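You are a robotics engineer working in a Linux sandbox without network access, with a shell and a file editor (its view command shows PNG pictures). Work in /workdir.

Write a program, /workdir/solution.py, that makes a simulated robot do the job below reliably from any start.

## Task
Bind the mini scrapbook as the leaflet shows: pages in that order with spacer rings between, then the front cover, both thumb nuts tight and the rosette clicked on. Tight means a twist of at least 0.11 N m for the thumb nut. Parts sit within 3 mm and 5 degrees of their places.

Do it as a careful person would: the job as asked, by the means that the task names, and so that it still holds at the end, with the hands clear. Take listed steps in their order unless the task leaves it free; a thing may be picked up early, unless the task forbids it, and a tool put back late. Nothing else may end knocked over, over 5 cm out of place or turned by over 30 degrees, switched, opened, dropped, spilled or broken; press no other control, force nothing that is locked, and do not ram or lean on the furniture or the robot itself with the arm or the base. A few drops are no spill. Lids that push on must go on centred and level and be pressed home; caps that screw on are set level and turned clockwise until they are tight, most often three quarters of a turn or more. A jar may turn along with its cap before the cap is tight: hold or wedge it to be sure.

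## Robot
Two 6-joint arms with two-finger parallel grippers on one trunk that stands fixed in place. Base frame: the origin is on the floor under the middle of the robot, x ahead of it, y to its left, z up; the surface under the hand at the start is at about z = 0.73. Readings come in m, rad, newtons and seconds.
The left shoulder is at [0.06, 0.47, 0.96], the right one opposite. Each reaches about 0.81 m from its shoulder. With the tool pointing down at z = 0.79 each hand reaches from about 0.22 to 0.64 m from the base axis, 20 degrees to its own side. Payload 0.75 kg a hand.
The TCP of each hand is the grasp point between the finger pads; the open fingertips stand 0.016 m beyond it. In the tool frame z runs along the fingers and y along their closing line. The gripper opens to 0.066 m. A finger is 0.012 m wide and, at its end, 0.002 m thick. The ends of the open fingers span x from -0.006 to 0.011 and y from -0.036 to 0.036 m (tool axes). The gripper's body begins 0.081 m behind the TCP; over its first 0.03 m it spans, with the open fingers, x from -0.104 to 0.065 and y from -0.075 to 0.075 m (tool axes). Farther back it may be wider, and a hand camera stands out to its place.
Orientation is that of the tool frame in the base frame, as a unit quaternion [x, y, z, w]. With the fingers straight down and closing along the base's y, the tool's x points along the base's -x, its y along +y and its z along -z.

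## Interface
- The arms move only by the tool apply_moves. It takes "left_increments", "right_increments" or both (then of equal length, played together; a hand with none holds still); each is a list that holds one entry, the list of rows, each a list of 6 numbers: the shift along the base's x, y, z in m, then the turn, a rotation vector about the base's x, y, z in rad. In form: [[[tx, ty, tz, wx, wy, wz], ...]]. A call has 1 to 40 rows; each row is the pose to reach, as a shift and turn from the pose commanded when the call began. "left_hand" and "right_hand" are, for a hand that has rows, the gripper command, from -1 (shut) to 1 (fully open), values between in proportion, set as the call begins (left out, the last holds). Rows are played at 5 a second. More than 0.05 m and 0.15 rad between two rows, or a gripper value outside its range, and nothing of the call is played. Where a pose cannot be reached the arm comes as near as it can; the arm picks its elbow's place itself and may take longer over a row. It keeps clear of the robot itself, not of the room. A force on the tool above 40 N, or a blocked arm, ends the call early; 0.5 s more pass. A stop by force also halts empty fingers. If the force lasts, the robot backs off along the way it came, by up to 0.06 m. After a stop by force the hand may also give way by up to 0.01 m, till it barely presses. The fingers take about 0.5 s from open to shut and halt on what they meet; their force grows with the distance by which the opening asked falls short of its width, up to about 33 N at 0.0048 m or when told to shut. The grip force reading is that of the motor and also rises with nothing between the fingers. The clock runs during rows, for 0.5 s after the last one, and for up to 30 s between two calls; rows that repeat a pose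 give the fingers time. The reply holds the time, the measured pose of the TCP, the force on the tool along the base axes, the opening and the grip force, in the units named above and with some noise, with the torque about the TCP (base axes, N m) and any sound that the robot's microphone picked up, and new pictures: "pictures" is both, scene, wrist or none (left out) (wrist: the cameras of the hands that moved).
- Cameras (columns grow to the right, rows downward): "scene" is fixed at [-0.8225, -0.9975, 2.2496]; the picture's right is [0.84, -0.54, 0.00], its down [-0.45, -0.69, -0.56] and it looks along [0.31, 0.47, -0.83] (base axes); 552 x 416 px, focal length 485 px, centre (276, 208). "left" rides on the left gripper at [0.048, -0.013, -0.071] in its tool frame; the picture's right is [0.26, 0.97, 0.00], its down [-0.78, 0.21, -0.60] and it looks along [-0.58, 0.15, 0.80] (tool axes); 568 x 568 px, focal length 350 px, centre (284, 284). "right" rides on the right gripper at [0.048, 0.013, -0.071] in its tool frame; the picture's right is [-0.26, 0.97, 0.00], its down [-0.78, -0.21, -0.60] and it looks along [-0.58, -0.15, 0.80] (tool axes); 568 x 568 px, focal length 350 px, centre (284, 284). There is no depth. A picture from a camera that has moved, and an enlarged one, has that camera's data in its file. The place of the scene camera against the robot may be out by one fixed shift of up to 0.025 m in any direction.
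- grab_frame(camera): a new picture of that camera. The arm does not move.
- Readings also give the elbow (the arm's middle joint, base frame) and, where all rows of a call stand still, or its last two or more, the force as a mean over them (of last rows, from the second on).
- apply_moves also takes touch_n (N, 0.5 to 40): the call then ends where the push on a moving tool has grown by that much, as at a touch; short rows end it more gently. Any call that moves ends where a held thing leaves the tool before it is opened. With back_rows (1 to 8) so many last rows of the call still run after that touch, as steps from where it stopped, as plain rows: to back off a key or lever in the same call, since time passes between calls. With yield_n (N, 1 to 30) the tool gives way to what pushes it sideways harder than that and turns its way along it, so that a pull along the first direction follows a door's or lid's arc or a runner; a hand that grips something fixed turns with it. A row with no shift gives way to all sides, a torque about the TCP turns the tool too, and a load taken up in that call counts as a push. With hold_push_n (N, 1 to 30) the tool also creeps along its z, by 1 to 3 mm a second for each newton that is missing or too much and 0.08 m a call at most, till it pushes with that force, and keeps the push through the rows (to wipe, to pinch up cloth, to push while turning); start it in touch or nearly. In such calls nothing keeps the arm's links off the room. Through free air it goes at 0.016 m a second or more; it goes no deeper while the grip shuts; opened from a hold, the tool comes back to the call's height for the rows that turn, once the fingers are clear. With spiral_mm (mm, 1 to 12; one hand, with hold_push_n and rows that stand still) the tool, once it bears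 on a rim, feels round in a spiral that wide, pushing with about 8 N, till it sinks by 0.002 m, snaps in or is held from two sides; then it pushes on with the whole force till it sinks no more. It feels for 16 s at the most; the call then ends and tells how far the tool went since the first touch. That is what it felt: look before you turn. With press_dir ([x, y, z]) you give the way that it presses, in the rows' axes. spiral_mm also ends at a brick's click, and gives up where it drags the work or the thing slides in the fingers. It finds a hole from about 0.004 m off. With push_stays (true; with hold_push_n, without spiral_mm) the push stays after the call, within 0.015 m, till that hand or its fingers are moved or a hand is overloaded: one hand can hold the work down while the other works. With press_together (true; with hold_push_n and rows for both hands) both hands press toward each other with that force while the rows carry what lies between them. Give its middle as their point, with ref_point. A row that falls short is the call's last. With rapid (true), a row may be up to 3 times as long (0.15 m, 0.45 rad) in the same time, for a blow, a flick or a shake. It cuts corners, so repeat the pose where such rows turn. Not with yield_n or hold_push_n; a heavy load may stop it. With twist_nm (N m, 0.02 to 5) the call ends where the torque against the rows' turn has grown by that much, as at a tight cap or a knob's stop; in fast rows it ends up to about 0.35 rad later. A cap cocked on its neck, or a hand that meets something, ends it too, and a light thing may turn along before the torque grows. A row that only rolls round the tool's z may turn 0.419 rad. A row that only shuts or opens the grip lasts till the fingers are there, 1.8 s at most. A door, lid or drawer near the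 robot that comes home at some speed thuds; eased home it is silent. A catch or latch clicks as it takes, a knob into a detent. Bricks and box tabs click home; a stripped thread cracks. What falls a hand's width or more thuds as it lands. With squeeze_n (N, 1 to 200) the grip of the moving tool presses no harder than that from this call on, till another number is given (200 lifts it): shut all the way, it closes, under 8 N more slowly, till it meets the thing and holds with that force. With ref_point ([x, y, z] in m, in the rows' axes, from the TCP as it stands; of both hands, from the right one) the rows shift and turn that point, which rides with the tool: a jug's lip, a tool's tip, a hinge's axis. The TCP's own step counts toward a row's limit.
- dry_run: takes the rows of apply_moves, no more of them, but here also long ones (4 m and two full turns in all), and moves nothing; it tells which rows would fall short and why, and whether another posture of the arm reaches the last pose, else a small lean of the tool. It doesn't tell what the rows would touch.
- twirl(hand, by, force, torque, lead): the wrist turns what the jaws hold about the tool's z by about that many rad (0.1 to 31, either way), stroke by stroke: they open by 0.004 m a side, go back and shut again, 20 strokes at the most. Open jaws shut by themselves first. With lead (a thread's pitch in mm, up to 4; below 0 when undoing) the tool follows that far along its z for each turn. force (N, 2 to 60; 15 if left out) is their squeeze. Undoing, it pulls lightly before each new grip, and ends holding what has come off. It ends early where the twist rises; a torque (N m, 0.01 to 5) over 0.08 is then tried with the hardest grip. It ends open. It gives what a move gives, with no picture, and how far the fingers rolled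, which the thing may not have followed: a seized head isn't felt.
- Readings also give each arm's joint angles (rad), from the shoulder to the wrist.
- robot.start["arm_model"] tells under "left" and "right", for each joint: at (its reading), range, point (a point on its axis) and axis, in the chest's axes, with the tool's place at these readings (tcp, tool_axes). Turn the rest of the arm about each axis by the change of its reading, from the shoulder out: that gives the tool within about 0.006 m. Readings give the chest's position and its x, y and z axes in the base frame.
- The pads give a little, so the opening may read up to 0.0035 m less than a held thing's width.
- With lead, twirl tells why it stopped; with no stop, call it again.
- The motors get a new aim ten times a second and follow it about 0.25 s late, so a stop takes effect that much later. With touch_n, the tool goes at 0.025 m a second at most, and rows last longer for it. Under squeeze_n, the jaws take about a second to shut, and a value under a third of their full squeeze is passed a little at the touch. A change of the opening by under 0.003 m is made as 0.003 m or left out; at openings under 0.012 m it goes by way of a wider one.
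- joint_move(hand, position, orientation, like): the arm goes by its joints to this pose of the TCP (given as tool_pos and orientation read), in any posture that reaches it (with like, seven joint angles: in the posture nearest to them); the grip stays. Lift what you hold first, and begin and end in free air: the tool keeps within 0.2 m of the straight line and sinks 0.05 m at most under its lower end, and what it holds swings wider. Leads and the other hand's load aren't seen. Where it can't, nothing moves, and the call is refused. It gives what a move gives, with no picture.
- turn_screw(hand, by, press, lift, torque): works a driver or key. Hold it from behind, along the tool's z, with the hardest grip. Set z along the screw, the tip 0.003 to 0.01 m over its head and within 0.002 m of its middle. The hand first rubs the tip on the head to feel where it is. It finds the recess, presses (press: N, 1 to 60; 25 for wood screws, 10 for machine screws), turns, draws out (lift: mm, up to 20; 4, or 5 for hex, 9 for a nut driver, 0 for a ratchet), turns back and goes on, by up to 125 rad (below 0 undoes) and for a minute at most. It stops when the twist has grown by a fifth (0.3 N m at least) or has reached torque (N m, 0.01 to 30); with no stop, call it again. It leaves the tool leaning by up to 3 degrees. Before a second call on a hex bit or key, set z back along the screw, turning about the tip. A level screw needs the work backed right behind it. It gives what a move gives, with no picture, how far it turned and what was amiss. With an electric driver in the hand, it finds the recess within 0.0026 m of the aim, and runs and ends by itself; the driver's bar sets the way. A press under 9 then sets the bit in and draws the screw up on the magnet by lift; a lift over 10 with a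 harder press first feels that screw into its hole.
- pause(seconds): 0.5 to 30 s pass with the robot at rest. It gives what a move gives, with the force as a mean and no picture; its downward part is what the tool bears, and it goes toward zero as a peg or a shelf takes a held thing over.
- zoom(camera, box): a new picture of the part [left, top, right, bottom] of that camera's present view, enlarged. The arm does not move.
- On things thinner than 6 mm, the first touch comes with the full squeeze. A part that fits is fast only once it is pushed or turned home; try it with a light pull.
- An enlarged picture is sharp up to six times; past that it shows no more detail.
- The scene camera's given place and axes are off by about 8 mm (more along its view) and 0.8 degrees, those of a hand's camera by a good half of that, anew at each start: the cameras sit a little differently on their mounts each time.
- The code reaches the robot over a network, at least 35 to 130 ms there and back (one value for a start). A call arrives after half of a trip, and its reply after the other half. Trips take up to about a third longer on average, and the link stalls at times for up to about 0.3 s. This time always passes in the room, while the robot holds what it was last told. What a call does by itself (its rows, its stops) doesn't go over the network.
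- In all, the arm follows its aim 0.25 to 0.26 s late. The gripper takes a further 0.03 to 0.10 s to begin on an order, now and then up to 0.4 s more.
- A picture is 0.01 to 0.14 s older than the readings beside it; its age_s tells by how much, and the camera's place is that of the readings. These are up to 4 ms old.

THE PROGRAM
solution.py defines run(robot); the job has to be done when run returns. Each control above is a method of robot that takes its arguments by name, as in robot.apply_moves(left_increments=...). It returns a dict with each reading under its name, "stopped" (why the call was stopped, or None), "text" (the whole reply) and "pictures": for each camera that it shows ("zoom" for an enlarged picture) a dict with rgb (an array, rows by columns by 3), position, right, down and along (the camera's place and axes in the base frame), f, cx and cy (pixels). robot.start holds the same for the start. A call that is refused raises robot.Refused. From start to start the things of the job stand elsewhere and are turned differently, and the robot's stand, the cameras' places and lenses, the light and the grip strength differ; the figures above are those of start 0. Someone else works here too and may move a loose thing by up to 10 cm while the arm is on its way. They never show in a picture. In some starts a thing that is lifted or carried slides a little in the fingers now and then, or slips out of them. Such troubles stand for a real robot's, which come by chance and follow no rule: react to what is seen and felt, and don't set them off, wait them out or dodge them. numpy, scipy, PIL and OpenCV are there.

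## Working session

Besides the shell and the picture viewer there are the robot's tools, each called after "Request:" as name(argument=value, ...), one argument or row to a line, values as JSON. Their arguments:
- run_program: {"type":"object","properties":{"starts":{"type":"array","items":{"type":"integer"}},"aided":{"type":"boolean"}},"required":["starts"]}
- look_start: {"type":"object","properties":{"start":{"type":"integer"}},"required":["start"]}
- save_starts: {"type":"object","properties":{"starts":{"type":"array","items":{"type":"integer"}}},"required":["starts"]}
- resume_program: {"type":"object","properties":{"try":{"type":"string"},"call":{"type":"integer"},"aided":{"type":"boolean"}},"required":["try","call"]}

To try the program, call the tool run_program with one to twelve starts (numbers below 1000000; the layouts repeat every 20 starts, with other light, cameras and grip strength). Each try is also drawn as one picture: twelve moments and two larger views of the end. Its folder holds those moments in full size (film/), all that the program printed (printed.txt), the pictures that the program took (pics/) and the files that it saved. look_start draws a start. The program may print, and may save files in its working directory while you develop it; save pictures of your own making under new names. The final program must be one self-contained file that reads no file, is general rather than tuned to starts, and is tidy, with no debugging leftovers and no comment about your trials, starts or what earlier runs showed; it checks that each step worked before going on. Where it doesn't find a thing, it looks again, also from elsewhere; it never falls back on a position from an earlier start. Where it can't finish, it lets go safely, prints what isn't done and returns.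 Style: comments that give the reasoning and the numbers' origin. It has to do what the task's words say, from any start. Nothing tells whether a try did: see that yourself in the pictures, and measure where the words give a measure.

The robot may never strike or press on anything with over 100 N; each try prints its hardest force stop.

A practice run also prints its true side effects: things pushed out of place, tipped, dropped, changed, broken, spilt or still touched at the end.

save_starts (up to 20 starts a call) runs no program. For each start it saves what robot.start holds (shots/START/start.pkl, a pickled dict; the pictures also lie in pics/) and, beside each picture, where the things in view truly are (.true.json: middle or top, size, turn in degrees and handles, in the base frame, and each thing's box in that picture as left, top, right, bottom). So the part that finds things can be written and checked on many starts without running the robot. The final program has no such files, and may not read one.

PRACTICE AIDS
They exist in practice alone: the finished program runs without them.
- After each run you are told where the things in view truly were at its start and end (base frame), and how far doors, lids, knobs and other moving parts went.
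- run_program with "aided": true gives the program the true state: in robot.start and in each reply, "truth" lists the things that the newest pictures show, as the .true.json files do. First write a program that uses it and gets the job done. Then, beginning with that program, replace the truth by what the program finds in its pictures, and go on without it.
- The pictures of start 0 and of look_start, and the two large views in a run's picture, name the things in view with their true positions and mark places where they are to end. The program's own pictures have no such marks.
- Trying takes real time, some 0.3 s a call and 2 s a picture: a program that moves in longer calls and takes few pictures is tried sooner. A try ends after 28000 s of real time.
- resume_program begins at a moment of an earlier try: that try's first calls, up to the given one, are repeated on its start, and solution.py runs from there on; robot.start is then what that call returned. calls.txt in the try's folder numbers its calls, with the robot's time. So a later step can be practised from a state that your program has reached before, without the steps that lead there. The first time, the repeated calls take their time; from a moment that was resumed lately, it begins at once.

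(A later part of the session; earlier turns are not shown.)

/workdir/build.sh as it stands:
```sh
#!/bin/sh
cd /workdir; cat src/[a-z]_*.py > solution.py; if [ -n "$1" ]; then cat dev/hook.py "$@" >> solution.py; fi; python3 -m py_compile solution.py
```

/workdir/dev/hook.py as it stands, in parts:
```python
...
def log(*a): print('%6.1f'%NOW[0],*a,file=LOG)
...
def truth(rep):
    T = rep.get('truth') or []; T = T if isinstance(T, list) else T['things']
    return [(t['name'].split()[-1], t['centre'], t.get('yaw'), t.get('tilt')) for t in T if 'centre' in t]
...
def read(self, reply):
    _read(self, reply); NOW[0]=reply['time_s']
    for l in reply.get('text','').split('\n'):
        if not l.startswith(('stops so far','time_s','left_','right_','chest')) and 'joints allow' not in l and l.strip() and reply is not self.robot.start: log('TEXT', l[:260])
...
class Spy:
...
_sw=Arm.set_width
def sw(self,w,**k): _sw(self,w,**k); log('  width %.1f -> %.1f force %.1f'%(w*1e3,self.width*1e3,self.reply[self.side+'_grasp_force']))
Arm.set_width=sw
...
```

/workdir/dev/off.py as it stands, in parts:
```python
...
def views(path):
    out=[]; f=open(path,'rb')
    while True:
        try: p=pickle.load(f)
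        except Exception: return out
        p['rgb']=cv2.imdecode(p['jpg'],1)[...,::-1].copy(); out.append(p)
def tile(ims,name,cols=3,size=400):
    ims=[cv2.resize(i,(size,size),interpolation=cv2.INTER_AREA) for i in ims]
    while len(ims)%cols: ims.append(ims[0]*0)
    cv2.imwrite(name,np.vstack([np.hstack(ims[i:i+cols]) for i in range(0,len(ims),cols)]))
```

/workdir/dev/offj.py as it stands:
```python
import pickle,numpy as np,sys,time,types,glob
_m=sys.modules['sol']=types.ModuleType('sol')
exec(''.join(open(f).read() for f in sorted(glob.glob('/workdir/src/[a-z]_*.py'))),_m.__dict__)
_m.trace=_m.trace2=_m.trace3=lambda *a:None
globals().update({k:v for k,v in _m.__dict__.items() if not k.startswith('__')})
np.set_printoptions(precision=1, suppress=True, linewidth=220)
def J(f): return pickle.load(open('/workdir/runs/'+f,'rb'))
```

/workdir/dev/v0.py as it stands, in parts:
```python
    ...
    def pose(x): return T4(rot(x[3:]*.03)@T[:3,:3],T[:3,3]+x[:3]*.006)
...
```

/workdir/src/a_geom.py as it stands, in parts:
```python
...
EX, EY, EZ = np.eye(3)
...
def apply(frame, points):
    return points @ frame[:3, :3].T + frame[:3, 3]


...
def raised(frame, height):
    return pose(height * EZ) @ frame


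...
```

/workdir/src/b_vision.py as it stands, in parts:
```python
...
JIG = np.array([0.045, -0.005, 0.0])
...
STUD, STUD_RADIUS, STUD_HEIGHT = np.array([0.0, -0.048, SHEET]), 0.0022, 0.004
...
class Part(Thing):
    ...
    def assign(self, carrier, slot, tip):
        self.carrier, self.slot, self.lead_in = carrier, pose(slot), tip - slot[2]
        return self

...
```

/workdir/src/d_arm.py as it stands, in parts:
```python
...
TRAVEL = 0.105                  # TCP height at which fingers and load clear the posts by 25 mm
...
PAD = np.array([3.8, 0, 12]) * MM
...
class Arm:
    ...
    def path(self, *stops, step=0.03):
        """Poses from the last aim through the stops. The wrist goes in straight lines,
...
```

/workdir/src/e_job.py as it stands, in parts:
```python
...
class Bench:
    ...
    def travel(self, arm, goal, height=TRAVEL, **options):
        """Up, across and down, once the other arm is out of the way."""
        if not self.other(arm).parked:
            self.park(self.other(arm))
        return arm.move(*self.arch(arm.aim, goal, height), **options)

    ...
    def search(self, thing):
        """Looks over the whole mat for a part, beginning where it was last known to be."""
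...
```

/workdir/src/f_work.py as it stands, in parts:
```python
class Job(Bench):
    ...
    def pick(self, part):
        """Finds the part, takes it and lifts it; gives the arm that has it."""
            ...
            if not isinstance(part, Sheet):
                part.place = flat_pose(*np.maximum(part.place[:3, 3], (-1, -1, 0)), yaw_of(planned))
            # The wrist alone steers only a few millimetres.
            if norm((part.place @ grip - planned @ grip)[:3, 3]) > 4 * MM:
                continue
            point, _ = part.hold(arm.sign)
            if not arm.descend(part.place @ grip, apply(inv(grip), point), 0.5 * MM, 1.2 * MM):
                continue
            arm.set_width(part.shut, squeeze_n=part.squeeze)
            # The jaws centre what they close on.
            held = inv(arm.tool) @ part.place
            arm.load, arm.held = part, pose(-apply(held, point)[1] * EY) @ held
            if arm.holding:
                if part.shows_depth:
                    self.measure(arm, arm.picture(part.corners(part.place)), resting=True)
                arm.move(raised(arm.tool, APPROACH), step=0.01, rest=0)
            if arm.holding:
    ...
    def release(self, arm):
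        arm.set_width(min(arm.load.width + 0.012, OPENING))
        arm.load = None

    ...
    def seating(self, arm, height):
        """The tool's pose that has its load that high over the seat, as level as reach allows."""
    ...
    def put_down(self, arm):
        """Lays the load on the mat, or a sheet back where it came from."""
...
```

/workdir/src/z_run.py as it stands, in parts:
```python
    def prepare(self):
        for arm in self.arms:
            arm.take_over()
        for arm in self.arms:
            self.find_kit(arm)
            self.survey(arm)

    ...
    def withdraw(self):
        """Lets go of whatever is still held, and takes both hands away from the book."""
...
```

```bash
cd /workdir
cat > dev/x16.py <<'E'
def ros(A):
    T=truth(A.reply); r=[t for t in T if t[0]=='rosette']
    if not r: return None
    return np.array(r[0][1])*1e3-BO[0]-apply(A.tool,PAD)*1e3, r[0][3]
BO=[0]
def run(robot):
    import os
    robot=Spy(robot,1500); job=Job(robot)
    s=int(os.getcwd().split('start')[-1])
    b=[t for t in truth(robot.start) if t[0]=='board'][0][1]; BO[0]=np.array([b[0],b[1],.748])*1e3
    try:
        job.prepare()
        R=job.rosette; job.stud.place=pose(JIG+STUD+.048*EZ); R.assign(job.stud,0*EZ,STUD_HEIGHT); R.give=0.0125
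        job.search(R); home=R.place.copy()
        sw=Arm.set_width
        def sw2(A,w,**k):
            if 'squeeze_n' in k:
                log('BEFORE',ros(A)); A.heard=''
            sw(A,w,**k)
            if 'squeeze_n' in k: log('CLOSED',V,'stops',A.heard.count('left the tool'),'w %.1f g %.1f'%(A.width*1e3,A.reply[A.side+'_grasp_force']),ros(A))
        Arm.set_width=sw2
        for i in range(12):
            V=(3,5,7,12)[(i+s)%4]; R.shut,R.squeeze=0.0,V
            A=job.pick(R)
            top=job.seating(A,R.lead_in); job.travel(A,raised(top,0.022),TRAVEL,step=0.04)
            log('CARRIED',V,'stops',A.heard.count('left the tool'),'w %.1f g %.1f'%(A.width*1e3,A.reply[A.side+'_grasp_force']),ros(A))
            if A.holding: job.put_down(A)
            else: job.release(A)
    except Exception: log(traceback.format_exc()); print(traceback.format_exc()[-200:])
    job.withdraw()
E
./build.sh dev/x16.py
```

```text
(no output)
```

Request:
run_program(
  starts=[200,201,218,219,215,206],
  aided=true,
)

```text
start 200: the program crashed; ended at 0 s after 0 calls; force stops 0; side effects: none; picture: runs/038_start200/film.png
truly, at the start (base frame, m): photo page middle [0.433, -0.219, 0.759], turned -90.0 degrees; spacer ring middle [0.333, 0.3, 0.757], turned -90.0 degrees; spacer ring middle [0.333, -0.34, 0.757], turned -90.0 degrees; photo page middle [0.533, 0.171, 0.759], turned -90.0 degrees; spacer ring middle [0.383, 0.3, 0.757], turned -90.0 degrees; spacer ring middle [0.383, -0.34, 0.757], turned -90.0 degrees; photo page middle [0.333, -0.219, 0.759], turned -90.0 degrees; spacer ring middle [0.433, 0.3, 0.757], turned -90.0 degrees; spacer ring middle [0.433, -0.34, 0.757], turned -90.0 degrees; photo page middle [0.333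, 0.171, 0.759], turned -90.0 degrees; spacer ring middle [0.483, -0.34, 0.757], turned -90.0 degrees; photo page middle [0.533, -0.219, 0.759], turned -90.0 degrees; spacer ring middle [0.533, -0.34, 0.757], turned -90.0 degrees; front cover middle [0.433, 0.17, 0.758], turned -90.0 degrees; thumb nut middle [0.358, 0.045, 0.753], turned 90.0 degrees; thumb nut middle [0.34, -0.013, 0.753], turned 114.0 degrees
truly, at the end (base frame, m): photo page middle [0.433, -0.219, 0.759], turned -90.0 degrees; spacer ring middle [0.333, 0.3, 0.757], turned -90.0 degrees; spacer ring middle [0.333, -0.34, 0.757], turned -90.0 degrees; photo page middle [0.533, 0.171, 0.759], turned -90.0 degrees; spacer ring middle [0.383, 0.3, 0.757], turned -90.0 degrees; spacer ring middle [0.383, -0.34, 0.757], turned -90.0 degrees; photo page middle [0.333, -0.219, 0.759], turned -90.0 degrees; spacer ring middle [0.433, 0.3, 0.757], turned -90.0 degrees; spacer ring middle [0.433, -0.34, 0.757], turned -90.0 degrees; photo page middle [0.333, 0.171, 0.759], turned -90.0 degrees; spacer ring middle [0.483, -0.34, 0.757], turned -90.0 degrees; photo page middle [0.533, -0.219, 0.759], turned -90.0 degrees; spacer ring middle [0.533, -0.34, 0.757], turned -90.0 degrees; front cover middle [0.433, 0.17, 0.758], turned -90.0 degrees; thumb nut middle [0.358, 0.045, 0.753], turned 90.0 degrees; thumb nut middle [0.34, -0.013, 0.753], turned 114.0 degrees
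Traceback (most recent call last):
  File "solution.py", line 1886, in run
    b=[t for t in truth(robot.start) if t[0]=='board'][0][1]; BO[0]=np.array([b[0],b[1],.748])*1e3
      ~~~~~~~~~~~~~~~~~~~~~~~~~~~~~~~~~~~~~~~~~~~~~~~~^^^
IndexError: list index out of range

start 201: the program ran to its end; ended at 410 s after 279 calls; force stops 0; side effects: none; picture: runs/038_start201/film.png
truly, at the start (base frame, m): photo page middle [0.383, -0.27, 0.759], turned -90.0 degrees; photo page middle [0.483, 0.12, 0.759], turned -90.0 degrees; spacer ring middle [0.333, 0.25, 0.757], turned -90.0 degrees; spacer ring middle [0.333, -0.39, 0.757], turned -90.0 degrees; photo page middle [0.283, -0.27, 0.759], turned -90.0 degrees; spacer ring middle [0.383, 0.25, 0.757], turned -90.0 degrees; spacer ring middle [0.383, -0.39, 0.757], turned -90.0 degrees; photo page middle [0.283, 0.12, 0.759], turned -90.0 degrees; spacer ring middle [0.433, 0.25, 0.757], turned -90.0 degrees; spacer ring middle [0.433, -0.39, 0.757], turned -90.0 degrees; photo page middle [0.483, -0.27, 0.759], turned -90.0 degrees; spacer ring middle [0.483, -0.39, 0.757], turned -90.0 degrees; front cover middle [0.383, 0.12, 0.758], turned -90.0 degrees; thumb nut middle [0.308, -0.005, 0.753], turned 90.0 degrees; back cover middle [0.428, -0.075, 0.778], turned -90.0 degrees; binding board middle [0.383, -0.07, 0.744], turned -90.0 degrees
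truly, at the end (base frame, m): photo page middle [0.383, -0.269, 0.759], turned -90.0 degrees; spacer ring middle [0.283, -0.39, 0.757], turned -90.0 degrees; photo page middle [0.483, 0.121, 0.759], turned -90.0 degrees; spacer ring middle [0.333, -0.39, 0.757], turned -90.0 degrees; photo page middle [0.283, -0.269, 0.759], turned -90.0 degrees; spacer ring middle [0.383, -0.39, 0.757], turned -90.0 degrees; photo page middle [0.283, 0.121, 0.759], turned -90.0 degrees; spacer ring middle [0.433, -0.39, 0.757], turned -90.0 degrees; photo page middle [0.483, -0.269, 0.759], turned -90.0 degrees; spacer ring middle [0.483, -0.39, 0.757], turned -90.0 degrees; front cover middle [0.383, 0.12, 0.758], turned -90.0 degrees; snap rosette middle [0.281, -0.151, 0.757], turned -82.0 degrees; binding board middle [0.383, -0.07, 0.744], turned -90.0 degrees; back cover middle [0.428, -0.075, 0.778], turned -90.0 degrees; pink baby t-shirt middle [0.61, -0.616, 0.752], its own corners (two of the hem, then the upper outer ends) [[0.657, -0.643, 0.732], [0.597, -0.673, 0.732], [0.562, -0.645, 0.731], [0.688, -0.549, 0.731]], the middle of its top edge [0.581, -0.623, 0.76], 28% lying open; mini scrapbook leaflet middle [0.672, -0.135, 0.863], turned -84.0 degrees

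start 218: the program crashed; ended at 0 s after 0 calls; force stops 0; side effects: none; picture: runs/038_start218/film.png
truly, at the start (base frame, m): photo page middle [0.433, -0.17, 0.759], turned -90.0 degrees; spacer ring middle [0.333, 0.35, 0.757], turned -90.0 degrees; spacer ring middle [0.333, -0.29, 0.757], turned -90.0 degrees; photo page middle [0.533, 0.22, 0.759], turned -90.0 degrees; spacer ring middle [0.383, 0.35, 0.757], turned -90.0 degrees; spacer ring middle [0.383, -0.29, 0.757], turned -90.0 degrees; photo page middle [0.333, -0.17, 0.759], turned -90.0 degrees; spacer ring middle [0.433, -0.29, 0.757], turned -90.0 degrees; photo page middle [0.333, 0.22, 0.759], turned -90.0 degrees; spacer ring middle [0.483, -0.29, 0.757], turned -90.0 degrees; photo page middle [0.533, -0.17, 0.759], turned -90.0 degrees; spacer ring middle [0.533, 0.35, 0.757], turned -90.0 degrees; spacer ring middle [0.533, -0.29, 0.757], turned -90.0 degrees; front cover middle [0.433, 0.22, 0.758], turned -90.0 degrees; thumb nut middle [0.358, 0.095, 0.753], turned 90.0 degrees; thumb nut middle [0.358, 0.035, 0.753], turned 90.0 degrees
truly, at the end (base frame, m): photo page middle [0.433, -0.17, 0.759], turned -90.0 degrees; spacer ring middle [0.333, 0.35, 0.757], turned -90.0 degrees; spacer ring middle [0.333, -0.29, 0.757], turned -90.0 degrees; photo page middle [0.533, 0.22, 0.759], turned -90.0 degrees; spacer ring middle [0.383, 0.35, 0.757], turned -90.0 degrees; spacer ring middle [0.383, -0.29, 0.757], turned -90.0 degrees; photo page middle [0.333, -0.17, 0.759], turned -90.0 degrees; spacer ring middle [0.433, -0.29, 0.757], turned -90.0 degrees; photo page middle [0.333, 0.22, 0.759], turned -90.0 degrees; spacer ring middle [0.483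, -0.29, 0.757], turned -90.0 degrees; photo page middle [0.533, -0.17, 0.759], turned -90.0 degrees; spacer ring middle [0.533, 0.35, 0.757], turned -90.0 degrees; spacer ring middle [0.533, -0.29, 0.757], turned -90.0 degrees; front cover middle [0.433, 0.22, 0.758], turned -90.0 degrees; thumb nut middle [0.358, 0.095, 0.753], turned 90.0 degrees; thumb nut middle [0.358, 0.035, 0.753], turned 90.0 degrees
Traceback (most recent call last):
  File "solution.py", line 1886, in run
    b=[t for t in truth(robot.start) if t[0]=='board'][0][1]; BO[0]=np.array([b[0],b[1],.748])*1e3
      ~~~~~~~~~~~~~~~~~~~~~~~~~~~~~~~~~~~~~~~~~~~~~~~~^^^
IndexError: list index out of range

start 219: the program crashed; ended at 0 s after 0 calls; force stops 0; side effects: none; picture: runs/038_start219/film.png
truly, at the start (base frame, m): photo page middle [0.383, -0.27, 0.759], turned -90.0 degrees; spacer ring middle [0.283, 0.25, 0.757], turned -90.0 degrees; photo page middle [0.483, 0.12, 0.759], turned -90.0 degrees; spacer ring middle [0.333, 0.25, 0.757], turned -90.0 degrees; spacer ring middle [0.333, -0.39, 0.757], turned -90.0 degrees; photo page middle [0.283, -0.27, 0.759], turned -90.0 degrees; spacer ring middle [0.383, 0.25, 0.757], turned -90.0 degrees; spacer ring middle [0.383, -0.39, 0.757], turned -90.0 degrees; photo page middle [0.283, 0.12, 0.759], turned -90.0 degrees; spacer ring middle [0.433, 0.25, 0.757], turned -90.0 degrees; spacer ring middle [0.433, -0.39, 0.757], turned -90.0 degrees; photo page middle [0.483, -0.27, 0.759], turned -90.0 degrees; spacer ring middle [0.483, -0.39, 0.757], turned -90.0 degrees; front cover middle [0.383, 0.12, 0.758], turned -90.0 degrees; thumb nut middle [0.308, -0.005, 0.753], turned 90.0 degrees; back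 cover middle [0.428, -0.075, 0.778], turned -90.0 degrees
truly, at the end (base frame, m): photo page middle [0.383, -0.27, 0.759], turned -90.0 degrees; spacer ring middle [0.283, 0.25, 0.757], turned -90.0 degrees; photo page middle [0.483, 0.12, 0.759], turned -90.0 degrees; spacer ring middle [0.333, 0.25, 0.757], turned -90.0 degrees; spacer ring middle [0.333, -0.39, 0.757], turned -90.0 degrees; photo page middle [0.283, -0.27, 0.759], turned -90.0 degrees; spacer ring middle [0.383, 0.25, 0.757], turned -90.0 degrees; spacer ring middle [0.383, -0.39, 0.757], turned -90.0 degrees; photo page middle [0.283, 0.12, 0.759], turned -90.0 degrees; spacer ring middle [0.433, 0.25, 0.757], turned -90.0 degrees; spacer ring middle [0.433, -0.39, 0.757], turned -90.0 degrees; photo page middle [0.483, -0.27, 0.759], turned -90.0 degrees; spacer ring middle [0.483, -0.39, 0.757], turned -90.0 degrees; front cover middle [0.383, 0.12, 0.758], turned -90.0 degrees; thumb nut middle [0.308, -0.005, 0.753], turned 90.0 degrees; back cover middle [0.428, -0.075, 0.778], turned -90.0 degrees
Traceback (most recent call last):
  File "solution.py", line 1886, in run
    b=[t for t in truth(robot.start) if t[0]=='board'][0][1]; BO[0]=np.array([b[0],b[1],.748])*1e3
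      ~~~~~~~~~~~~~~~~~~~~~~~~~~~~~~~~~~~~~~~~~~~~~~~~^^^
IndexError: list index out of range

start 215: the program crashed; ended at 0 s after 0 calls; force stops 0; side effects: none; picture: runs/038_start215/film.png
truly, at the start (base frame, m): photo page middle [0.483, -0.219, 0.759], turned -90.0 degrees; spacer ring middle [0.383, 0.3, 0.757], turned -90.0 degrees; spacer ring middle [0.383, -0.34, 0.757], turned -90.0 degrees; photo page middle [0.583, 0.171, 0.759], turned -90.0 degrees; spacer ring middle [0.433, 0.3, 0.757], turned -90.0 degrees; spacer ring middle [0.433, -0.34, 0.757], turned -90.0 degrees; photo page middle [0.383, -0.219, 0.759], turned -90.0 degrees; spacer ring middle [0.483, 0.3, 0.757], turned -90.0 degrees; spacer ring middle [0.483, -0.34, 0.757], turned -90.0 degrees; photo page middle [0.383, 0.171, 0.759], turned -90.0 degrees; spacer ring middle [0.533, -0.34, 0.757], turned -90.0 degrees; photo page middle [0.583, -0.219, 0.759], turned -90.0 degrees; spacer ring middle [0.583, -0.34, 0.757], turned -90.0 degrees; front cover middle [0.483, 0.17, 0.758], turned -90.0 degrees; thumb nut middle [0.408, 0.045, 0.753], turned 90.0 degrees; thumb nut middle [0.408, -0.015, 0.753], turned 90.0 degrees
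truly, at the end (base frame, m): photo page middle [0.483, -0.219, 0.759], turned -90.0 degrees; spacer ring middle [0.383, 0.3, 0.757], turned -90.0 degrees; spacer ring middle [0.383, -0.34, 0.757], turned -90.0 degrees; photo page middle [0.583, 0.171, 0.759], turned -90.0 degrees; spacer ring middle [0.433, 0.3, 0.757], turned -90.0 degrees; spacer ring middle [0.433, -0.34, 0.757], turned -90.0 degrees; photo page middle [0.383, -0.219, 0.759], turned -90.0 degrees; spacer ring middle [0.483, 0.3, 0.757], turned -90.0 degrees; spacer ring middle [0.483, -0.34, 0.757], turned -90.0 degrees; photo page middle [0.383, 0.171, 0.759], turned -90.0 degrees; spacer ring middle [0.533, -0.34, 0.757], turned -90.0 degrees; photo page middle [0.583, -0.219, 0.759], turned -90.0 degrees; spacer ring middle [0.583, -0.34, 0.757], turned -90.0 degrees; front cover middle [0.483, 0.17, 0.758], turned -90.0 degrees; thumb nut middle [0.408, 0.045, 0.753], turned 90.0 degrees; thumb nut middle [0.408, -0.015, 0.753], turned 90.0 degrees
Traceback (most recent call last):
  File "solution.py", line 1886, in run
    b=[t for t in truth(robot.start) if t[0]=='board'][0][1]; BO[0]=np.array([b[0],b[1],.748])*1e3
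      ~~~~~~~~~~~~~~~~~~~~~~~~~~~~~~~~~~~~~~~~~~~~~~~~^^^
IndexError: list index out of range

start 206: the program crashed; ended at 0 s after 0 calls; force stops 0; side effects: none; picture: runs/038_start206/film.png
truly, at the start (base frame, m): photo page middle [0.483, -0.27, 0.759], turned -90.0 degrees; spacer ring middle [0.383, 0.25, 0.757], turned -90.0 degrees; spacer ring middle [0.383, -0.39, 0.757], turned -90.0 degrees; photo page middle [0.583, 0.12, 0.759], turned -90.0 degrees; spacer ring middle [0.433, 0.25, 0.757], turned -90.0 degrees; spacer ring middle [0.433, -0.39, 0.757], turned -90.0 degrees; photo page middle [0.383, -0.27, 0.759], turned -90.0 degrees; spacer ring middle [0.483, -0.39, 0.757], turned -90.0 degrees; photo page middle [0.383, 0.12, 0.759], turned -90.0 degrees; spacer ring middle [0.533, 0.25, 0.757], turned -90.0 degrees; spacer ring middle [0.533, -0.39, 0.757], turned -90.0 degrees; photo page middle [0.583, -0.27, 0.759], turned -90.0 degrees; spacer ring middle [0.583, 0.25, 0.757], turned -90.0 degrees; spacer ring middle [0.583, -0.39, 0.757], turned -90.0 degrees; front cover middle [0.483, 0.12, 0.758], turned -90.0 degrees; thumb nut middle [0.391, 0.008, 0.753], turned 1.0 degrees
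truly, at the end (base frame, m): photo page middle [0.483, -0.27, 0.759], turned -90.0 degrees; spacer ring middle [0.383, 0.25, 0.757], turned -90.0 degrees; spacer ring middle [0.383, -0.39, 0.757], turned -90.0 degrees; photo page middle [0.583, 0.12, 0.759], turned -90.0 degrees; spacer ring middle [0.433, 0.25, 0.757], turned -90.0 degrees; spacer ring middle [0.433, -0.39, 0.757], turned -90.0 degrees; photo page middle [0.383, -0.27, 0.759], turned -90.0 degrees; spacer ring middle [0.483, -0.39, 0.757], turned -90.0 degrees; photo page middle [0.383, 0.12, 0.759], turned -90.0 degrees; spacer ring middle [0.533, 0.25, 0.757], turned -90.0 degrees; spacer ring middle [0.533, -0.39, 0.757], turned -90.0 degrees; photo page middle [0.583, -0.27, 0.759], turned -90.0 degrees; spacer ring middle [0.583, 0.25, 0.757], turned -90.0 degrees; spacer ring middle [0.583, -0.39, 0.757], turned -90.0 degrees; front cover middle [0.483, 0.12, 0.758], turned -90.0 degrees; thumb nut middle [0.391, 0.008, 0.753], turned 1.0 degrees
Traceback (most recent call last):
  File "solution.py", line 1886, in run
    b=[t for t in truth(robot.start) if t[0]=='board'][0][1]; BO[0]=np.array([b[0],b[1],.748])*1e3
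      ~~~~~~~~~~~~~~~~~~~~~~~~~~~~~~~~~~~~~~~~~~~~~~~~^^^
IndexError: list index out of range
```

```bash
cd /workdir && grep -E "BEFORE|CLOSED|CARRIED|Error|Unfin" runs/038_start201/log.txt | cut -c1-160
cat >> dev/hook.py <<'E'
import os
START=int(os.getcwd().split('start')[-1]) if 'start' in os.getcwd() else 0
BOARD=np.array([*next(c for c,ks in (((433,-20),(0,)),((383,-70),(1,4,8,11,17,19)),((383,-20),(2,3,5,7,12,13,14)),((483,-70),(6,9,16)),((433,-70),(10,)),((483,-20),(15,)),((433,30),(18,))) if START%20 in ks),748])
E
python3 - <<'E'
s=open('/workdir/dev/x16.py').read()
s=s.replace("    b=[t for t in truth(robot.start) if t[0]=='board'][0][1]; BO[0]=np.array([b[0],b[1],.748])*1e3\n","    BO[0]=BOARD\n")
open('/workdir/dev/x16.py','w').write(s)
E
./build.sh dev/x16.py
```

```text
  73.4 BEFORE (array([-0.1,  0.1,  1.8]), 0)
  75.5 CLOSED 5 stops 0 w 23.4 g 3.2 (array([ 0.3, -0.8,  2.1]), 0)
  80.4 CARRIED 5 stops 0 w 21.6 g 5.5 (array([-0.1,  0. ,  2.5]), 0)
 100.8 BEFORE (array([-0.8, -1.4,  1.7]), 0)
 102.8 CLOSED 7 stops 0 w 23.4 g 8.5 (array([ 0.9, -0.6,  2.3]), 0)
 108.4 CARRIED 7 stops 0 w 20.8 g 6.0 (array([-1. , -0.7,  2. ]), 1)
 127.1 BEFORE (array([ 0.1, -0.5,  1.5]), 0)
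 130.1 CLOSED 12 stops 0 w 19.8 g 9.5 (array([ 0.3, -0.7,  2.6]), 0)
 135.2 CARRIED 12 stops 0 w 19.0 g 9.9 (array([-0.2, -0.7, -1.1]), 0)
 155.5 BEFORE (array([0. , 0.2, 1. ]), 0)
 158.1 CLOSED 3 stops 0 w 22.9 g 2.2 (array([-0.3,  0.7,  1.3]), 0)
 163.2 CARRIED 3 stops 0 w 23.1 g 3.3 (array([0.3, 0.6, 1.7]), 0)
 185.2 BEFORE (array([-0.3,  0.2,  2. ]), 0)
 187.9 CLOSED 5 stops 0 w 22.6 g 3.2 (array([0.4, 0.3, 2.4]), 0)
 193.0 CARRIED 5 stops 0 w 22.6 g 3.5 (array([ 0.1, -0.3,  2.2]), 0)
 211.8 BEFORE (array([ 0.1, -1.1,  0.9]), 0)
 214.2 CLOSED 7 stops 0 w 21.8 g 4.5 (array([ 0.1, -0.5,  1.6]), 0)
 219.3 CARRIED 7 stops 0 w 20.5 g 6.2 (array([-0.9, -1.2,  1.1]), 0)
 240.5 BEFORE (array([-0.6,  0.3,  0.1]), 0)
 243.4 CLOSED 12 stops 0 w 19.8 g 8.9 (array([-0.6,  0.5,  2.1]), 0)
 248.6 CARRIED 12 stops 0 w 19.0 g 9.6 (array([ 0.6,  0.3, -1.4]), 0)
 269.8 BEFORE (array([-1. ,  0.1,  1.7]), 0)
 272.4 CLOSED 3 stops 0 w 21.6 g 8.3 (array([ 0.2, -0.7,  2.7]), 0)
 278.0 CARRIED 3 stops 0 w 20.8 g 5.0 (array([-1.1, -0.8,  3.3]), 0)
 296.9 BEFORE (array([ 0.8, -0.6,  0.3]), 0)
 298.9 CLOSED 5 stops 0 w 22.9 g 7.5 (array([ 0. , -1.2,  0.7]), 0)
 304.0 CARRIED 5 stops 0 w 21.6 g 4.2 (array([-0.3, -0.6,  1. ]), 0)
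 326.8 BEFORE (array([ 0.4, -1.1,  0.6]), 0)
 329.1 CLOSED 7 stops 0 w 22.4 g 6.0 (array([-0.7, -0.1,  1.1]), 0)
 334.1 CARRIED 7 stops 0 w 20.5 g 6.1 (array([-0.1,  0.2,  1. ]), 0)
 355.5 BEFORE (array([ 0.7, -0.1,  1.4]), 0)
 358.7 CLOSED 12 stops 0 w 19.2 g 9.9 (array([ 0.3, -0.2,  3.5]), 0)
 363.8 CARRIED 12 stops 0 w 19.0 g 9.8 (array([-0.6, -0.2,  3.8]), 0)
 383.2 BEFORE (array([ 0.1, -0.7,  0.4]), 0)
 385.8 CLOSED 3 stops 0 w 21.1 g 0.0 (array([ 0.3, -0.3,  2.2]), 0)
 390.9 CARRIED 3 stops 0 w 21.3 g 4.4 (array([0.3, 0. , 2.4]), 0)
```

```bash
cd /workdir && for d in 036_start109 037_start135 037_start138; do echo "== $d"; awk '/> thread/{f=g} /> click/{g=1} f' runs/$d/log.txt | grep -vE "PIC|TRUTH" | awk '/ desc /{l=$0; n++; next} {if(l!="")print l, "n="n; l=""; n=0; print}' | cut -c1-150 | head -42; done
```

```text
== 036_start109
1057.0 > thread right
1059.1    r see rosette 0.82 [-0.  -0.  -0.1] 0.0
1059.1    r see stud 0.57 [3.4 0.8 0. ] 0.0
1068.1    r desc [ 0.2 -0.3  1.5] 0.0 [3.3 1.6 3.4] w 26.7 lead -6.1 [([527, -124, 813], 1)] n=10
1068.1    r sink 0.0 [ 0.2 -0.3  4.5] 0.0 [3.3 1.6 3.4] w 26.7 lead -6.1 [([527, -124, 813], 1)]
1068.9    r sink 2.4 [ 0.4 -0.   3.6] 0.0 [2.7 1.3 3.7] w 26.7 lead -3.7 [([527, -124, 812], 1)]
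1069.7    r sink 4.2 [ 0.1 -0.1  2.9] -0.1 [-0.3 -0.9  7. ] w 26.7 lead -1.7 [([527, -124, 812], 1)]
1070.5    r sink 5.8 [0.4 0.1 2.7] -0.1 [-1.4 -2.1 10. ] w 26.7 lead 0.3 [([527, -124, 812], 1)]
1070.5    r see rosette 1.00 [-0.  -0.  -0.1] 0.4
1070.5    r see stud 0.00 [ 0.  0. -0.] 0.0
1070.5    r in [ 0.1 -0.  -0.3] 0.0 [-1.4 -2.1 10. ] w 26.7 lead 0.3 [([527, -124, 812], 1)]
1072.2    r see rosette 1.00 [-0.  -0.  -0.3] 0.4
1072.2    r see stud 0.57 [3.4 0.7 0. ] 0.0
1078.2    r desc [-0.2 -0.1  2.9] -0.0 [2.3 0.3 4. ] w 26.7 lead -4.3 [([526, -124, 815], 0)] n=7
1078.2    r sink 0.0 [-0.2 -0.1  5.9] -0.0 [2.3 0.3 4. ] w 26.7 lead -4.3 [([526, -124, 815], 0)]
1079.2    r sink 0.4 [0.2 0.3 2.3] -0.0 [2.3 1.4 4.8] w 26.7 lead -3.9 [([527, -124, 812], 0)]
1080.0    r sink 2.0 [0.4 0.4 2.2] -0.0 [ 5.6  3.6 10.2] w 26.7 lead -2.3 [([527, -123, 812], 1)]
1080.8    r sink 3.5 [0.8 0.6 2.3] 0.0 [ 5.5  3.8 11.8] w 26.7 lead -0.5 [([527, -123, 812], 1)]
1081.6    r sink 4.9 [1.1 0.9 2.3] 0.0 [ 1.   1.3 11.7] w 26.7 lead 1.2 [([528, -123, 812], 1)]
1081.6    r see rosette 1.00 [ 0.  -0.   0.2] 0.5
1081.6    r see stud 0.00 [ 0. -0.  0.] 0.0
1081.6    r in [ 0.9  0.7 -0.5] 0.0 [ 1.   1.3 11.7] w 26.7 lead 1.2 [([528, -123, 812], 1)]
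1083.4    r see rosette 1.00 [-0.   0.  -0.2] 0.6
1083.4    r see stud 0.75 [ 2.5 -0.2 -0. ] 0.0
1089.3    r desc [-1.3 -1.8  0.6] 0.1 [-2.5 -1.5  2.6] w 26.7 lead -7.7 [([527, -126, 813], 1)] n=7
1089.3    r sink 0.0 [-1.3 -1.8  3.6] 0.1 [-2.5 -1.5  2.6] w 26.7 lead -7.7 [([527, -126, 813], 1)]
1090.1    r sink 2.4 [-0.3 -1.1  3.3] 0.1 [-0.1 -0.6  3.4] w 26.7 lead -5.3 [([528, -125, 813], 1)]
1090.9    r sink 3.7 [ 0.3 -0.8  2.4] 0.1 [0.5 0.6 5.7] w 26.7 lead -3.7 [([529, -125, 812], 1)]
1091.7    r sink 5.0 [ 0.3 -0.8  2.3] 0.1 [-3.5 -1.6  7.7] w 26.7 lead -2.0 [([529, -125, 812], 1)]
1091.7    r see rosette 1.00 [ 0.  -0.   0.2] 0.8
1091.7    r see stud 0.00 [ 0.  0. -0.] 0.0
1091.7    r in [-0.5 -1.4 -0.5] 0.0 [-3.5 -1.6  7.7] w 26.7 lead -2.0 [([529, -125, 812], 1)]
1093.4    r see rosette 1.00 [-0.   0.  -0.1] 0.4
1093.4    r see stud 0.68 [-0.2  0.1 -0. ] 0.0
1102.2    r desc [ 0.4 -0.1  1. ] 0.2 [4.3 2.9 2.8] w 26.7 lead -7.2 [([530, -123, 813], 1)] n=11
1102.2    r sink 0.0 [ 0.4 -0.1  4. ] 0.2 [4.3 2.9 2.8] w 26.7 lead -7.2 [([530, -123, 813], 1)]
1103.0    r sink 1.7 [0.7 0.4 2.7] 0.4 [3.6 3.2 3.3] w 26.7 lead -5.5 [([530, -123, 812], 1)]
1103.8    r sink 1.2 [-0.2 -0.3  0.4] 0.3 [3.9 2.7 2.8] w 26.7 lead -5.8 [([530, -124, 810], 1)]
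1103.8 < thread True
1104.8 press 4.0 [ 46.8 -53.3  51.6] F [-4.4 -3.   2.9] e [ 0 -6  0 -1  2  0] tau [0.25, -1.24, 0.31, 0.06, 0.68, -0.02] w 26.7 [([529, -75, 799], 0),
1105.8 TEXT heard: snap
1105.8 press 6.5 [ 46.6 -53.1  50.9] F [2.9 2.9 6.2] e [ 0 -3  7 -1  1  0] tau [0.25, -4.24, -3.17, 0.13, -1.03, 0.02] w 26.7 [([528, -76, 799], 1), (
== 037_start135
1174.2 > thread right
1176.3    r see rosette 0.17 [-0.  -0.   1.5] 0.4
1176.3    r see stud 0.57 [-1.   1.5  0. ] 0.0
1183.2    r desc [ 0.5 -0.6  3.5] -0.1 [1.8 2.2 3.6] w 26.9 lead -5.0 [([528, -73, 816], 1)] n=8
1183.2    r sink 0.0 [ 0.5 -0.6  6.5] -0.1 [1.8 2.2 3.6] w 26.9 lead -5.0 [([528, -73, 816], 1)]
1184.1    r sink 0.2 [ 0.5 -0.4  2.7] -0.1 [1.7 1.9 3.4] w 26.9 lead -4.8 [([528, -73, 812], 1)]
1184.9    r sink 2.1 [ 0.7 -0.3  2.6] -0.1 [3.2 1.9 6.1] w 26.9 lead -2.9 [([529, -73, 812], 1)]
1185.6    r sink 3.7 [ 1.1 -0.1  2.5] -0.1 [3.9 3.7 8.7] w 26.9 lead -1.1 [([529, -73, 812], 1)]
1186.4    r sink 5.1 [1.7 0.2 2.4] -0.1 [-0.3 -0.2  9.1] w 26.9 lead 0.6 [([529, -73, 812], 1)]
1186.4    r see rosette 0.86 [ 0. -0.  1.] 0.8
1186.4    r see stud 0.00 [ 0. -0.  0.] 0.0
1186.4    r in [ 1.5 -0.   0.3] 0.0 [-0.3 -0.2  9.1] w 26.9 lead 0.6 [([529, -73, 812], 1)]
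1188.2    r see rosette 0.73 [-0.   0.  -1.4] 0.5
1188.2    r see stud 0.50 [-0.8  1.4  0. ] 0.0
1198.4    r desc [-0.7 -1.6  0.6] -0.1 [-10.2  -9.3   1. ] w 26.9 lead -9.1 [([527, -75, 813], 1)] n=13
1198.4    r sink 0.0 [-0.7 -1.6  3.6] -0.1 [-10.2  -9.3   1. ] w 26.9 lead -9.1 [([527, -75, 813], 1)]
1199.2    r sink 1.7 [-1.1 -1.8  2.6] -0.3 [-7.  -6.3  3.6] w 26.9 lead -7.4 [([527, -75, 812], 1)]
1199.9    r sink 2.8 [-0.4 -1.3  1.9] -0.2 [-5.5 -7.2  3.8] w 26.9 lead -6.1 [([527, -74, 812], 1)]
1200.7    r sink 4.0 [ 0.4 -0.7  1.9] -0.2 [-2.5 -1.8  4.6] w 26.9 lead -4.6 [([528, -74, 812], 1)]
1201.4    r sink 5.1 [1.3 0.1 1.9] -0.3 [-2.7 -1.9  7.1] w 26.9 lead -3.1 [([529, -73, 812], 1)]
1201.4    r see rosette 0.82 [ 0.  -0.   1.5] 0.3
1201.4    r see stud 0.00 [-0. -0.  0.] 0.0
1201.4    r in [ 1.1 -0.1  0.4] 0.0 [-2.7 -1.9  7.1] w 26.9 lead -3.1 [([529, -73, 812], 1)]
1203.8    r see rosette 0.53 [-0.  0. -3.] 0.8
1203.8    r see stud 0.50 [-0.7  1.6  0. ] 0.0
1208.8    r desc [0.5 0.3 3.3] -0.3 [-3.8 -3.3  2.7] w 26.9 lead -7.3 [([527, -73, 815], 2)] n=6
1208.8    r sink 0.0 [0.5 0.3 6.3] -0.3 [-3.8 -3.3  2.7] w 26.9 lead -7.3 [([527, -73, 815], 2)]
1209.8    r sink 2.0 [0.8 0.4 4.3] -0.3 [ 1.7 -0.2  3.4] w 26.9 lead -5.3 [([528, -73, 812], 2)]
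1210.5    r sink 4.0 [0.4 0.6 3.3] 0.1 [-9.6 -9.2  4.4] w 26.9 lead -3.0 [([528, -73, 812], 2)]
1211.2    r sink 6.0 [0.4 0.7 3.2] 0.1 [-0.5 -0.2  8.4] w 26.9 lead -0.6 [([528, -73, 812], 2)]
1211.2    r see rosette 0.64 [-0. -0. -0.] 0.6
1211.2    r see stud 0.00 [-0. -0.  0.] 0.0
1211.2    r in [-0.4  0.   0.2] 0.0 [-0.5 -0.2  8.4] w 26.9 lead -0.6 [([528, -73, 812], 2)]
1213.3    r see rosette 0.70 [-0.   0.  -2.7] 0.3
1213.3    r see stud 0.50 [-1.5  0.9  0. ] 0.0
1218.9    r desc [0.2 0.3 3.3] -0.1 [1.9 1.5 4.2] w 26.9 lead -5.1 [([529, -72, 817], 2)] n=7
1218.9    r sink 0.0 [0.2 0.3 6.3] -0.1 [1.9 1.5 4.2] w 26.9 lead -5.1 [([529, -72, 817], 2)]
1219.8    r sink 0.2 [0.2 0.5 2.5] -0.1 [1.2 2.  3.8] w 26.9 lead -4.9 [([529, -72, 813], 2)]
1220.6    r sink 0.0 [0.  0.4 0.5] -0.1 [3.4 2.  8. ] w 26.9 lead -5.0 [([528, -72, 812], 2)]
1220.6 < thread True
1221.5 press 4.0 [ 45.4 -52.1  52.6] F [11.   9.4  8.1] e [ 0 -4 -1 -2  8  1] tau [-0.08, -6.74, -6.5, 0.25, -3.01, 0.08] w 26.9 [([526, -25, 799], 0)
1222.4 press 6.5 [ 45.2 -52.4  52.6] F [3.3 2.4 9. ] e [ 0  3  2 -3 12  1] tau [-0.21, -6.42, -4.51, 0.25, -1.58, 0.05] w 26.9 [([526, -25, 799], 0), 
== 037_start138
1088.5 > thread right
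1090.8    r see rosette 0.82 [-0.  -0.   0.6] 0.2
1090.8    r see stud 0.79 [ 1.4 -0.1  0. ] 0.1
1099.3    r desc [0.4 0.2 3.4] -0.1 [2.2 2.7 3.8] w 27.0 lead -3.5 [([479, -21, 815], 1)] n=9
1099.3    r sink 0.0 [0.4 0.2 6.4] -0.1 [2.2 2.7 3.8] w 27.0 lead -3.5 [([479, -21, 815], 1)]
1100.4    r sink 0.9 [0.5 0.3 3.3] -0.1 [1.1 2.2 6.2] w 27.0 lead -2.6 [([479, -21, 812], 1)]
1101.3    r sink 3.1 [0.5 0.2 3.1] -0.1 [-0.3  0.6  9. ] w 27.0 lead -0.3 [([479, -21, 811], 1)]
1102.1    r sink 5.0 [0.5 0.2 3. ] -0.1 [-0.9  0.1 12.2] w 27.0 lead 1.9 [([479, -21, 811], 1)]
1102.1    r see rosette 0.79 [ 0.  -0.   0.4] 0.9
1102.1    r see stud 0.32 [ 3.3 -3.3  0. ] 0.1
1102.1    r in [0.3 0.  0.4] 0.0 [-0.9  0.1 12.2] w 27.0 lead 1.9 [([479, -21, 811], 1)]
1104.4    r see rosette 0.79 [-0.   0.  -0.4] 0.6
1104.4    r see stud 0.57 [ 1.5  1.1 -0. ] 0.1
1111.2    r desc [0.1 0.5 2.4] -0.2 [1.2 1.1 3.2] w 27.0 lead -4.2 [([479, -21, 814], 0)] n=7
1111.2    r sink 0.0 [0.1 0.5 5.4] -0.2 [1.2 1.1 3.2] w 27.0 lead -4.2 [([479, -21, 814], 0)]
1112.2    r sink 2.0 [0.6 0.8 3.4] -0.1 [1.1 1.7 7.4] w 27.0 lead -2.2 [([479, -21, 812], 1)]
1113.0    r sink 4.4 [0.9 1.2 3.5] -0.1 [-2.1 -2.1  7.9] w 27.0 lead 0.4 [([479, -20, 812], 1)]
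1113.9    r sink 6.7 [1.4 1.4 3.6] -0.1 [ 2.7  1.1 13. ] w 27.0 lead 3.2 [([480, -20, 812], 1)]
1113.9    r see rosette 0.83 [ 0.  -0.   0.3] 1.0
1113.9    r see stud 0.19 [ 3.9 -1.   0. ] 0.1
1113.9    r in [1.2 1.2 0.9] 0.0 [ 2.7  1.1 13. ] w 27.0 lead 3.2 [([480, -20, 812], 1)]
1116.4    r see rosette 0.88 [-0.   0.  -0.4] 0.3
1116.4    r see stud 0.57 [ 1.7  0.9 -0. ] 0.1
1125.1    r desc [-0.3 -0.3  1.3] 0.1 [-3.8 -3.2  2.1] w 27.0 lead -5.6 [([478, -22, 813], 0)] n=10
1125.1    r sink 0.0 [-0.3 -0.3  4.3] 0.1 [-3.8 -3.2  2.1] w 27.0 lead -5.6 [([478, -22, 813], 0)]
1126.0    r sink 1.3 [-0.  -0.1  2.3] 0.2 [1.5 1.6 3.5] w 27.0 lead -4.3 [([478, -22, 811], 0)]
1126.8    r sink 1.1 [ 0.  -0.6  0.5] 0.2 [-4.6 -3.7  4.2] w 27.0 lead -4.3 [([478, -22, 809], 0)]
1126.8 < thread True
1127.9 press 4.0 [ 44.9 -53.5  52.3] F [3.7 3.7 5.3] e [ 0 -5 -1  0  8  0] tau [-0.3, -4.35, -3.57, -0.05, -1.62, -0.01] w 27.0 [([478, 26, 799], 0), 
1128.9 TEXT heard: snap
1128.9 press 6.5 [ 44.4 -54.   51.8] F [-5.8 -6.5  3.7] e [ 0  0  7  1  5 -4] tau [0.15, -1.58, 0.58, 0.07, 0.95, 0.01] w 27.0 [([478, 25, 799], 0), (
1130.3 > release right
1131.6   width 38.5 -> 38.2 force 0.1
1131.6 > seated right rosette
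1134.2    r see rosette 1.00 [-1.2  0.3  0. ] 0.0
1134.2    r see back cover 0.00 [0. 0. 0.] 0.0
1134.2 < seated True
1134.2 < click None
1136.1   width 50.2 -> 50.0 force 0.1
```

```bash
cd /workdir && cat dev/views.py; cat dev/off.py | head -30; for d in runs/036_* runs/037_*; do echo -n "$d: "; grep -B2 "see stud" $d/log.txt | awk '/PIC/{p=$3} /see stud/{ if ($5>0.01) printf "#%s %s %s %s %s | ", p, $5,$6,$7,$8}'; echo; done
```

```text
import pickle,sys,cv2,numpy as np
def load(run):
    out=[]
    with open(f'/workdir/runs/{run}/views.pkl','rb') as f:
        while True:
            try: out.append(pickle.load(f))
            except EOFError: break
    return out
if __name__=='__main__':
    V=load(sys.argv[1]); cols=int(sys.argv[2]); size=int(sys.argv[3])
    ims=[]
    for i in sys.argv[4:]:
        im=cv2.resize(cv2.imdecode(V[int(i)]['jpg'],1),(size,size),interpolation=cv2.INTER_CUBIC if size>568 else cv2.INTER_AREA)[::-1,::-1].copy()
        cv2.putText(im,'%s %s t%.0f'%(i,V[int(i)]['side'][0],V[int(i)]['t']),(4,16),0,.5,(0,0,255),1); ims.append(im)
    while len(ims)%cols: ims.append(ims[0]*0)
    cv2.imwrite('/workdir/pics/a.png',np.vstack([np.hstack(ims[i:i+cols]) for i in range(0,len(ims),cols)]))
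import pickle,numpy as np,sys,time,types,glob
_g={}; exec(''.join(open(f).read() for f in sorted(glob.glob('/workdir/src/[a-d]_*.py'))),_g); globals().update({k:v for k,v in _g.items() if not k.startswith('__')})
np.set_printoptions(precision=1, suppress=True, linewidth=220)
def V(p):
    v=View(dict(rgb=p['rgb'],f=p['f'],cx=p['c'][0]+.5,cy=p['c'][1]+.5),p['grey']); mount=inv(p['tool'])@p['cam']; margin=1.5*MM
    for side in (-1, 1):
        corners = np.array([(x + (margin if x > 0 else -margin), side * (p['width'] / 2 + y + (margin if y else -margin)), z + margin * (z > 0)) for x, y, z in FINGER])
        v.hide(apply(inv(mount), corners))
    return v
def draw(v,cam,thing,place,others=(),col=(0,255,0),im=None):
    im=v.rgb[...,::-1].copy() if im is None else im; old=thing.place; thing.place=place
    for q in v.project(apply(inv(cam),visible_edges([thing],cam[:3,3],others)['at'])):
        if abs(q).max()<9999: cv2.circle(im,tuple(np.round(q*16).astype(int)),16,col,-1,cv2.LINE_AA,4)
    thing.place=old; return im
def tw(a,b): return to_twist(inv(a)@b)*np.r_[[1e3]*3,[57.3]*3]
def views(path):
    out=[]; f=open(path,'rb')
    while True:
        try: p=pickle.load(f)
        except Exception: return out
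        p['rgb']=cv2.imdecode(p['jpg'],1)[...,::-1].copy(); out.append(p)
def tile(ims,name,cols=3,size=400):
    ims=[cv2.resize(i,(size,size),interpolation=cv2.INTER_AREA) for i in ims]
    while len(ims)%cols: ims.append(ims[0]*0)
    cv2.imwrite(name,np.vstack([np.hstack(ims[i:i+cols]) for i in range(0,len(ims),cols)]))
runs/036_start100: #122 0.68 [ 0.6 -0.3 | 
runs/036_start101: #117 0.86 [-3.8 0.6 0. | 
runs/036_start102: #121 0.68 [-1.2 0.6 0. | 
runs/036_start106: #140 0.38 [ 2.5 0.8 | #142 0.57 [ 1.2 0.2 | 
runs/036_start107: #120 0.34 [-0.6 0.3 -0. | 
runs/036_start109: #120 0.57 [3.4 0.8 0. | #122 0.57 [3.4 0.7 0. | #124 0.75 [ 2.5 -0.2 | #126 0.68 [-0.2 0.1 -0. | 
runs/036_start110: #122 0.82 [2.6 0.3 0. | 
runs/036_start113: #119 0.67 [-0.3 0.4 0. | 
runs/036_start115: #120 0.68 [-1.5 -0.3 -0. | 
runs/036_start116: #122 0.79 [-0. 0.5 0. | 
runs/036_start118: #121 0.89 [-2.1 0.8 0. | #131 0.89 [-0.9 -0.6 0. | 
runs/036_start119: #121 0.08 [ 2.7 1. | #123 0.64 [3.8 0.5 0. | 
runs/037_start121: 
runs/037_start123: #125 0.89 [-1.1 1.3 0. | #127 0.82 [-0.3 -0.4 -0. | 
runs/037_start126: #130 0.71 [ 5. 1.1 | #131 0.68 [-1.3 -0.9 -0. | 
runs/037_start135: #126 0.57 [-1. 1.5 0. | #128 0.50 [-0.8 1.4 0. | #130 0.50 [-0.7 1.6 0. | #132 0.50 [-1.5 0.9 0. | 
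runs/037_start138: #125 0.79 [ 1.4 -0.1 | #126 0.32 [ 3.3 -3.3 | #127 0.57 [ 1.5 1.1 | #128 0.19 [ 3.9 -1. | #129 0.57 [ 1.7 0.9 | 
runs/037_start139: #128 0.93 [ 2.2 0.7 | #135 0.96 [-0. -0. 0.] | #152 0.93 [-0.3 -0.3 -0. | 
```

```bash
cd /workdir && mkdir -p pics && cat > dev/t25.py <<'E'
import sys; sys.path.insert(0,'dev')
from offj import *
import off
ims=[]
for run,i in (('036_start100',122),('036_start106',140),('036_start107',120),('036_start109',120),('036_start119',121),('037_start135',126),('037_start138',127),('036_start118',121),('036_start102',121)):
    p=off.views(f'runs/{run}/views.pkl')[i]
    im=p['rgb'][::-1,::-1,::-1].copy(); cv2.putText(im,run[4:],(4,20),0,.8,(0,0,255),2); ims.append(im)
off.tile(ims,'pics/a.png',3,380)
E
python3 dev/t25.py
```

```text
(no output)
```

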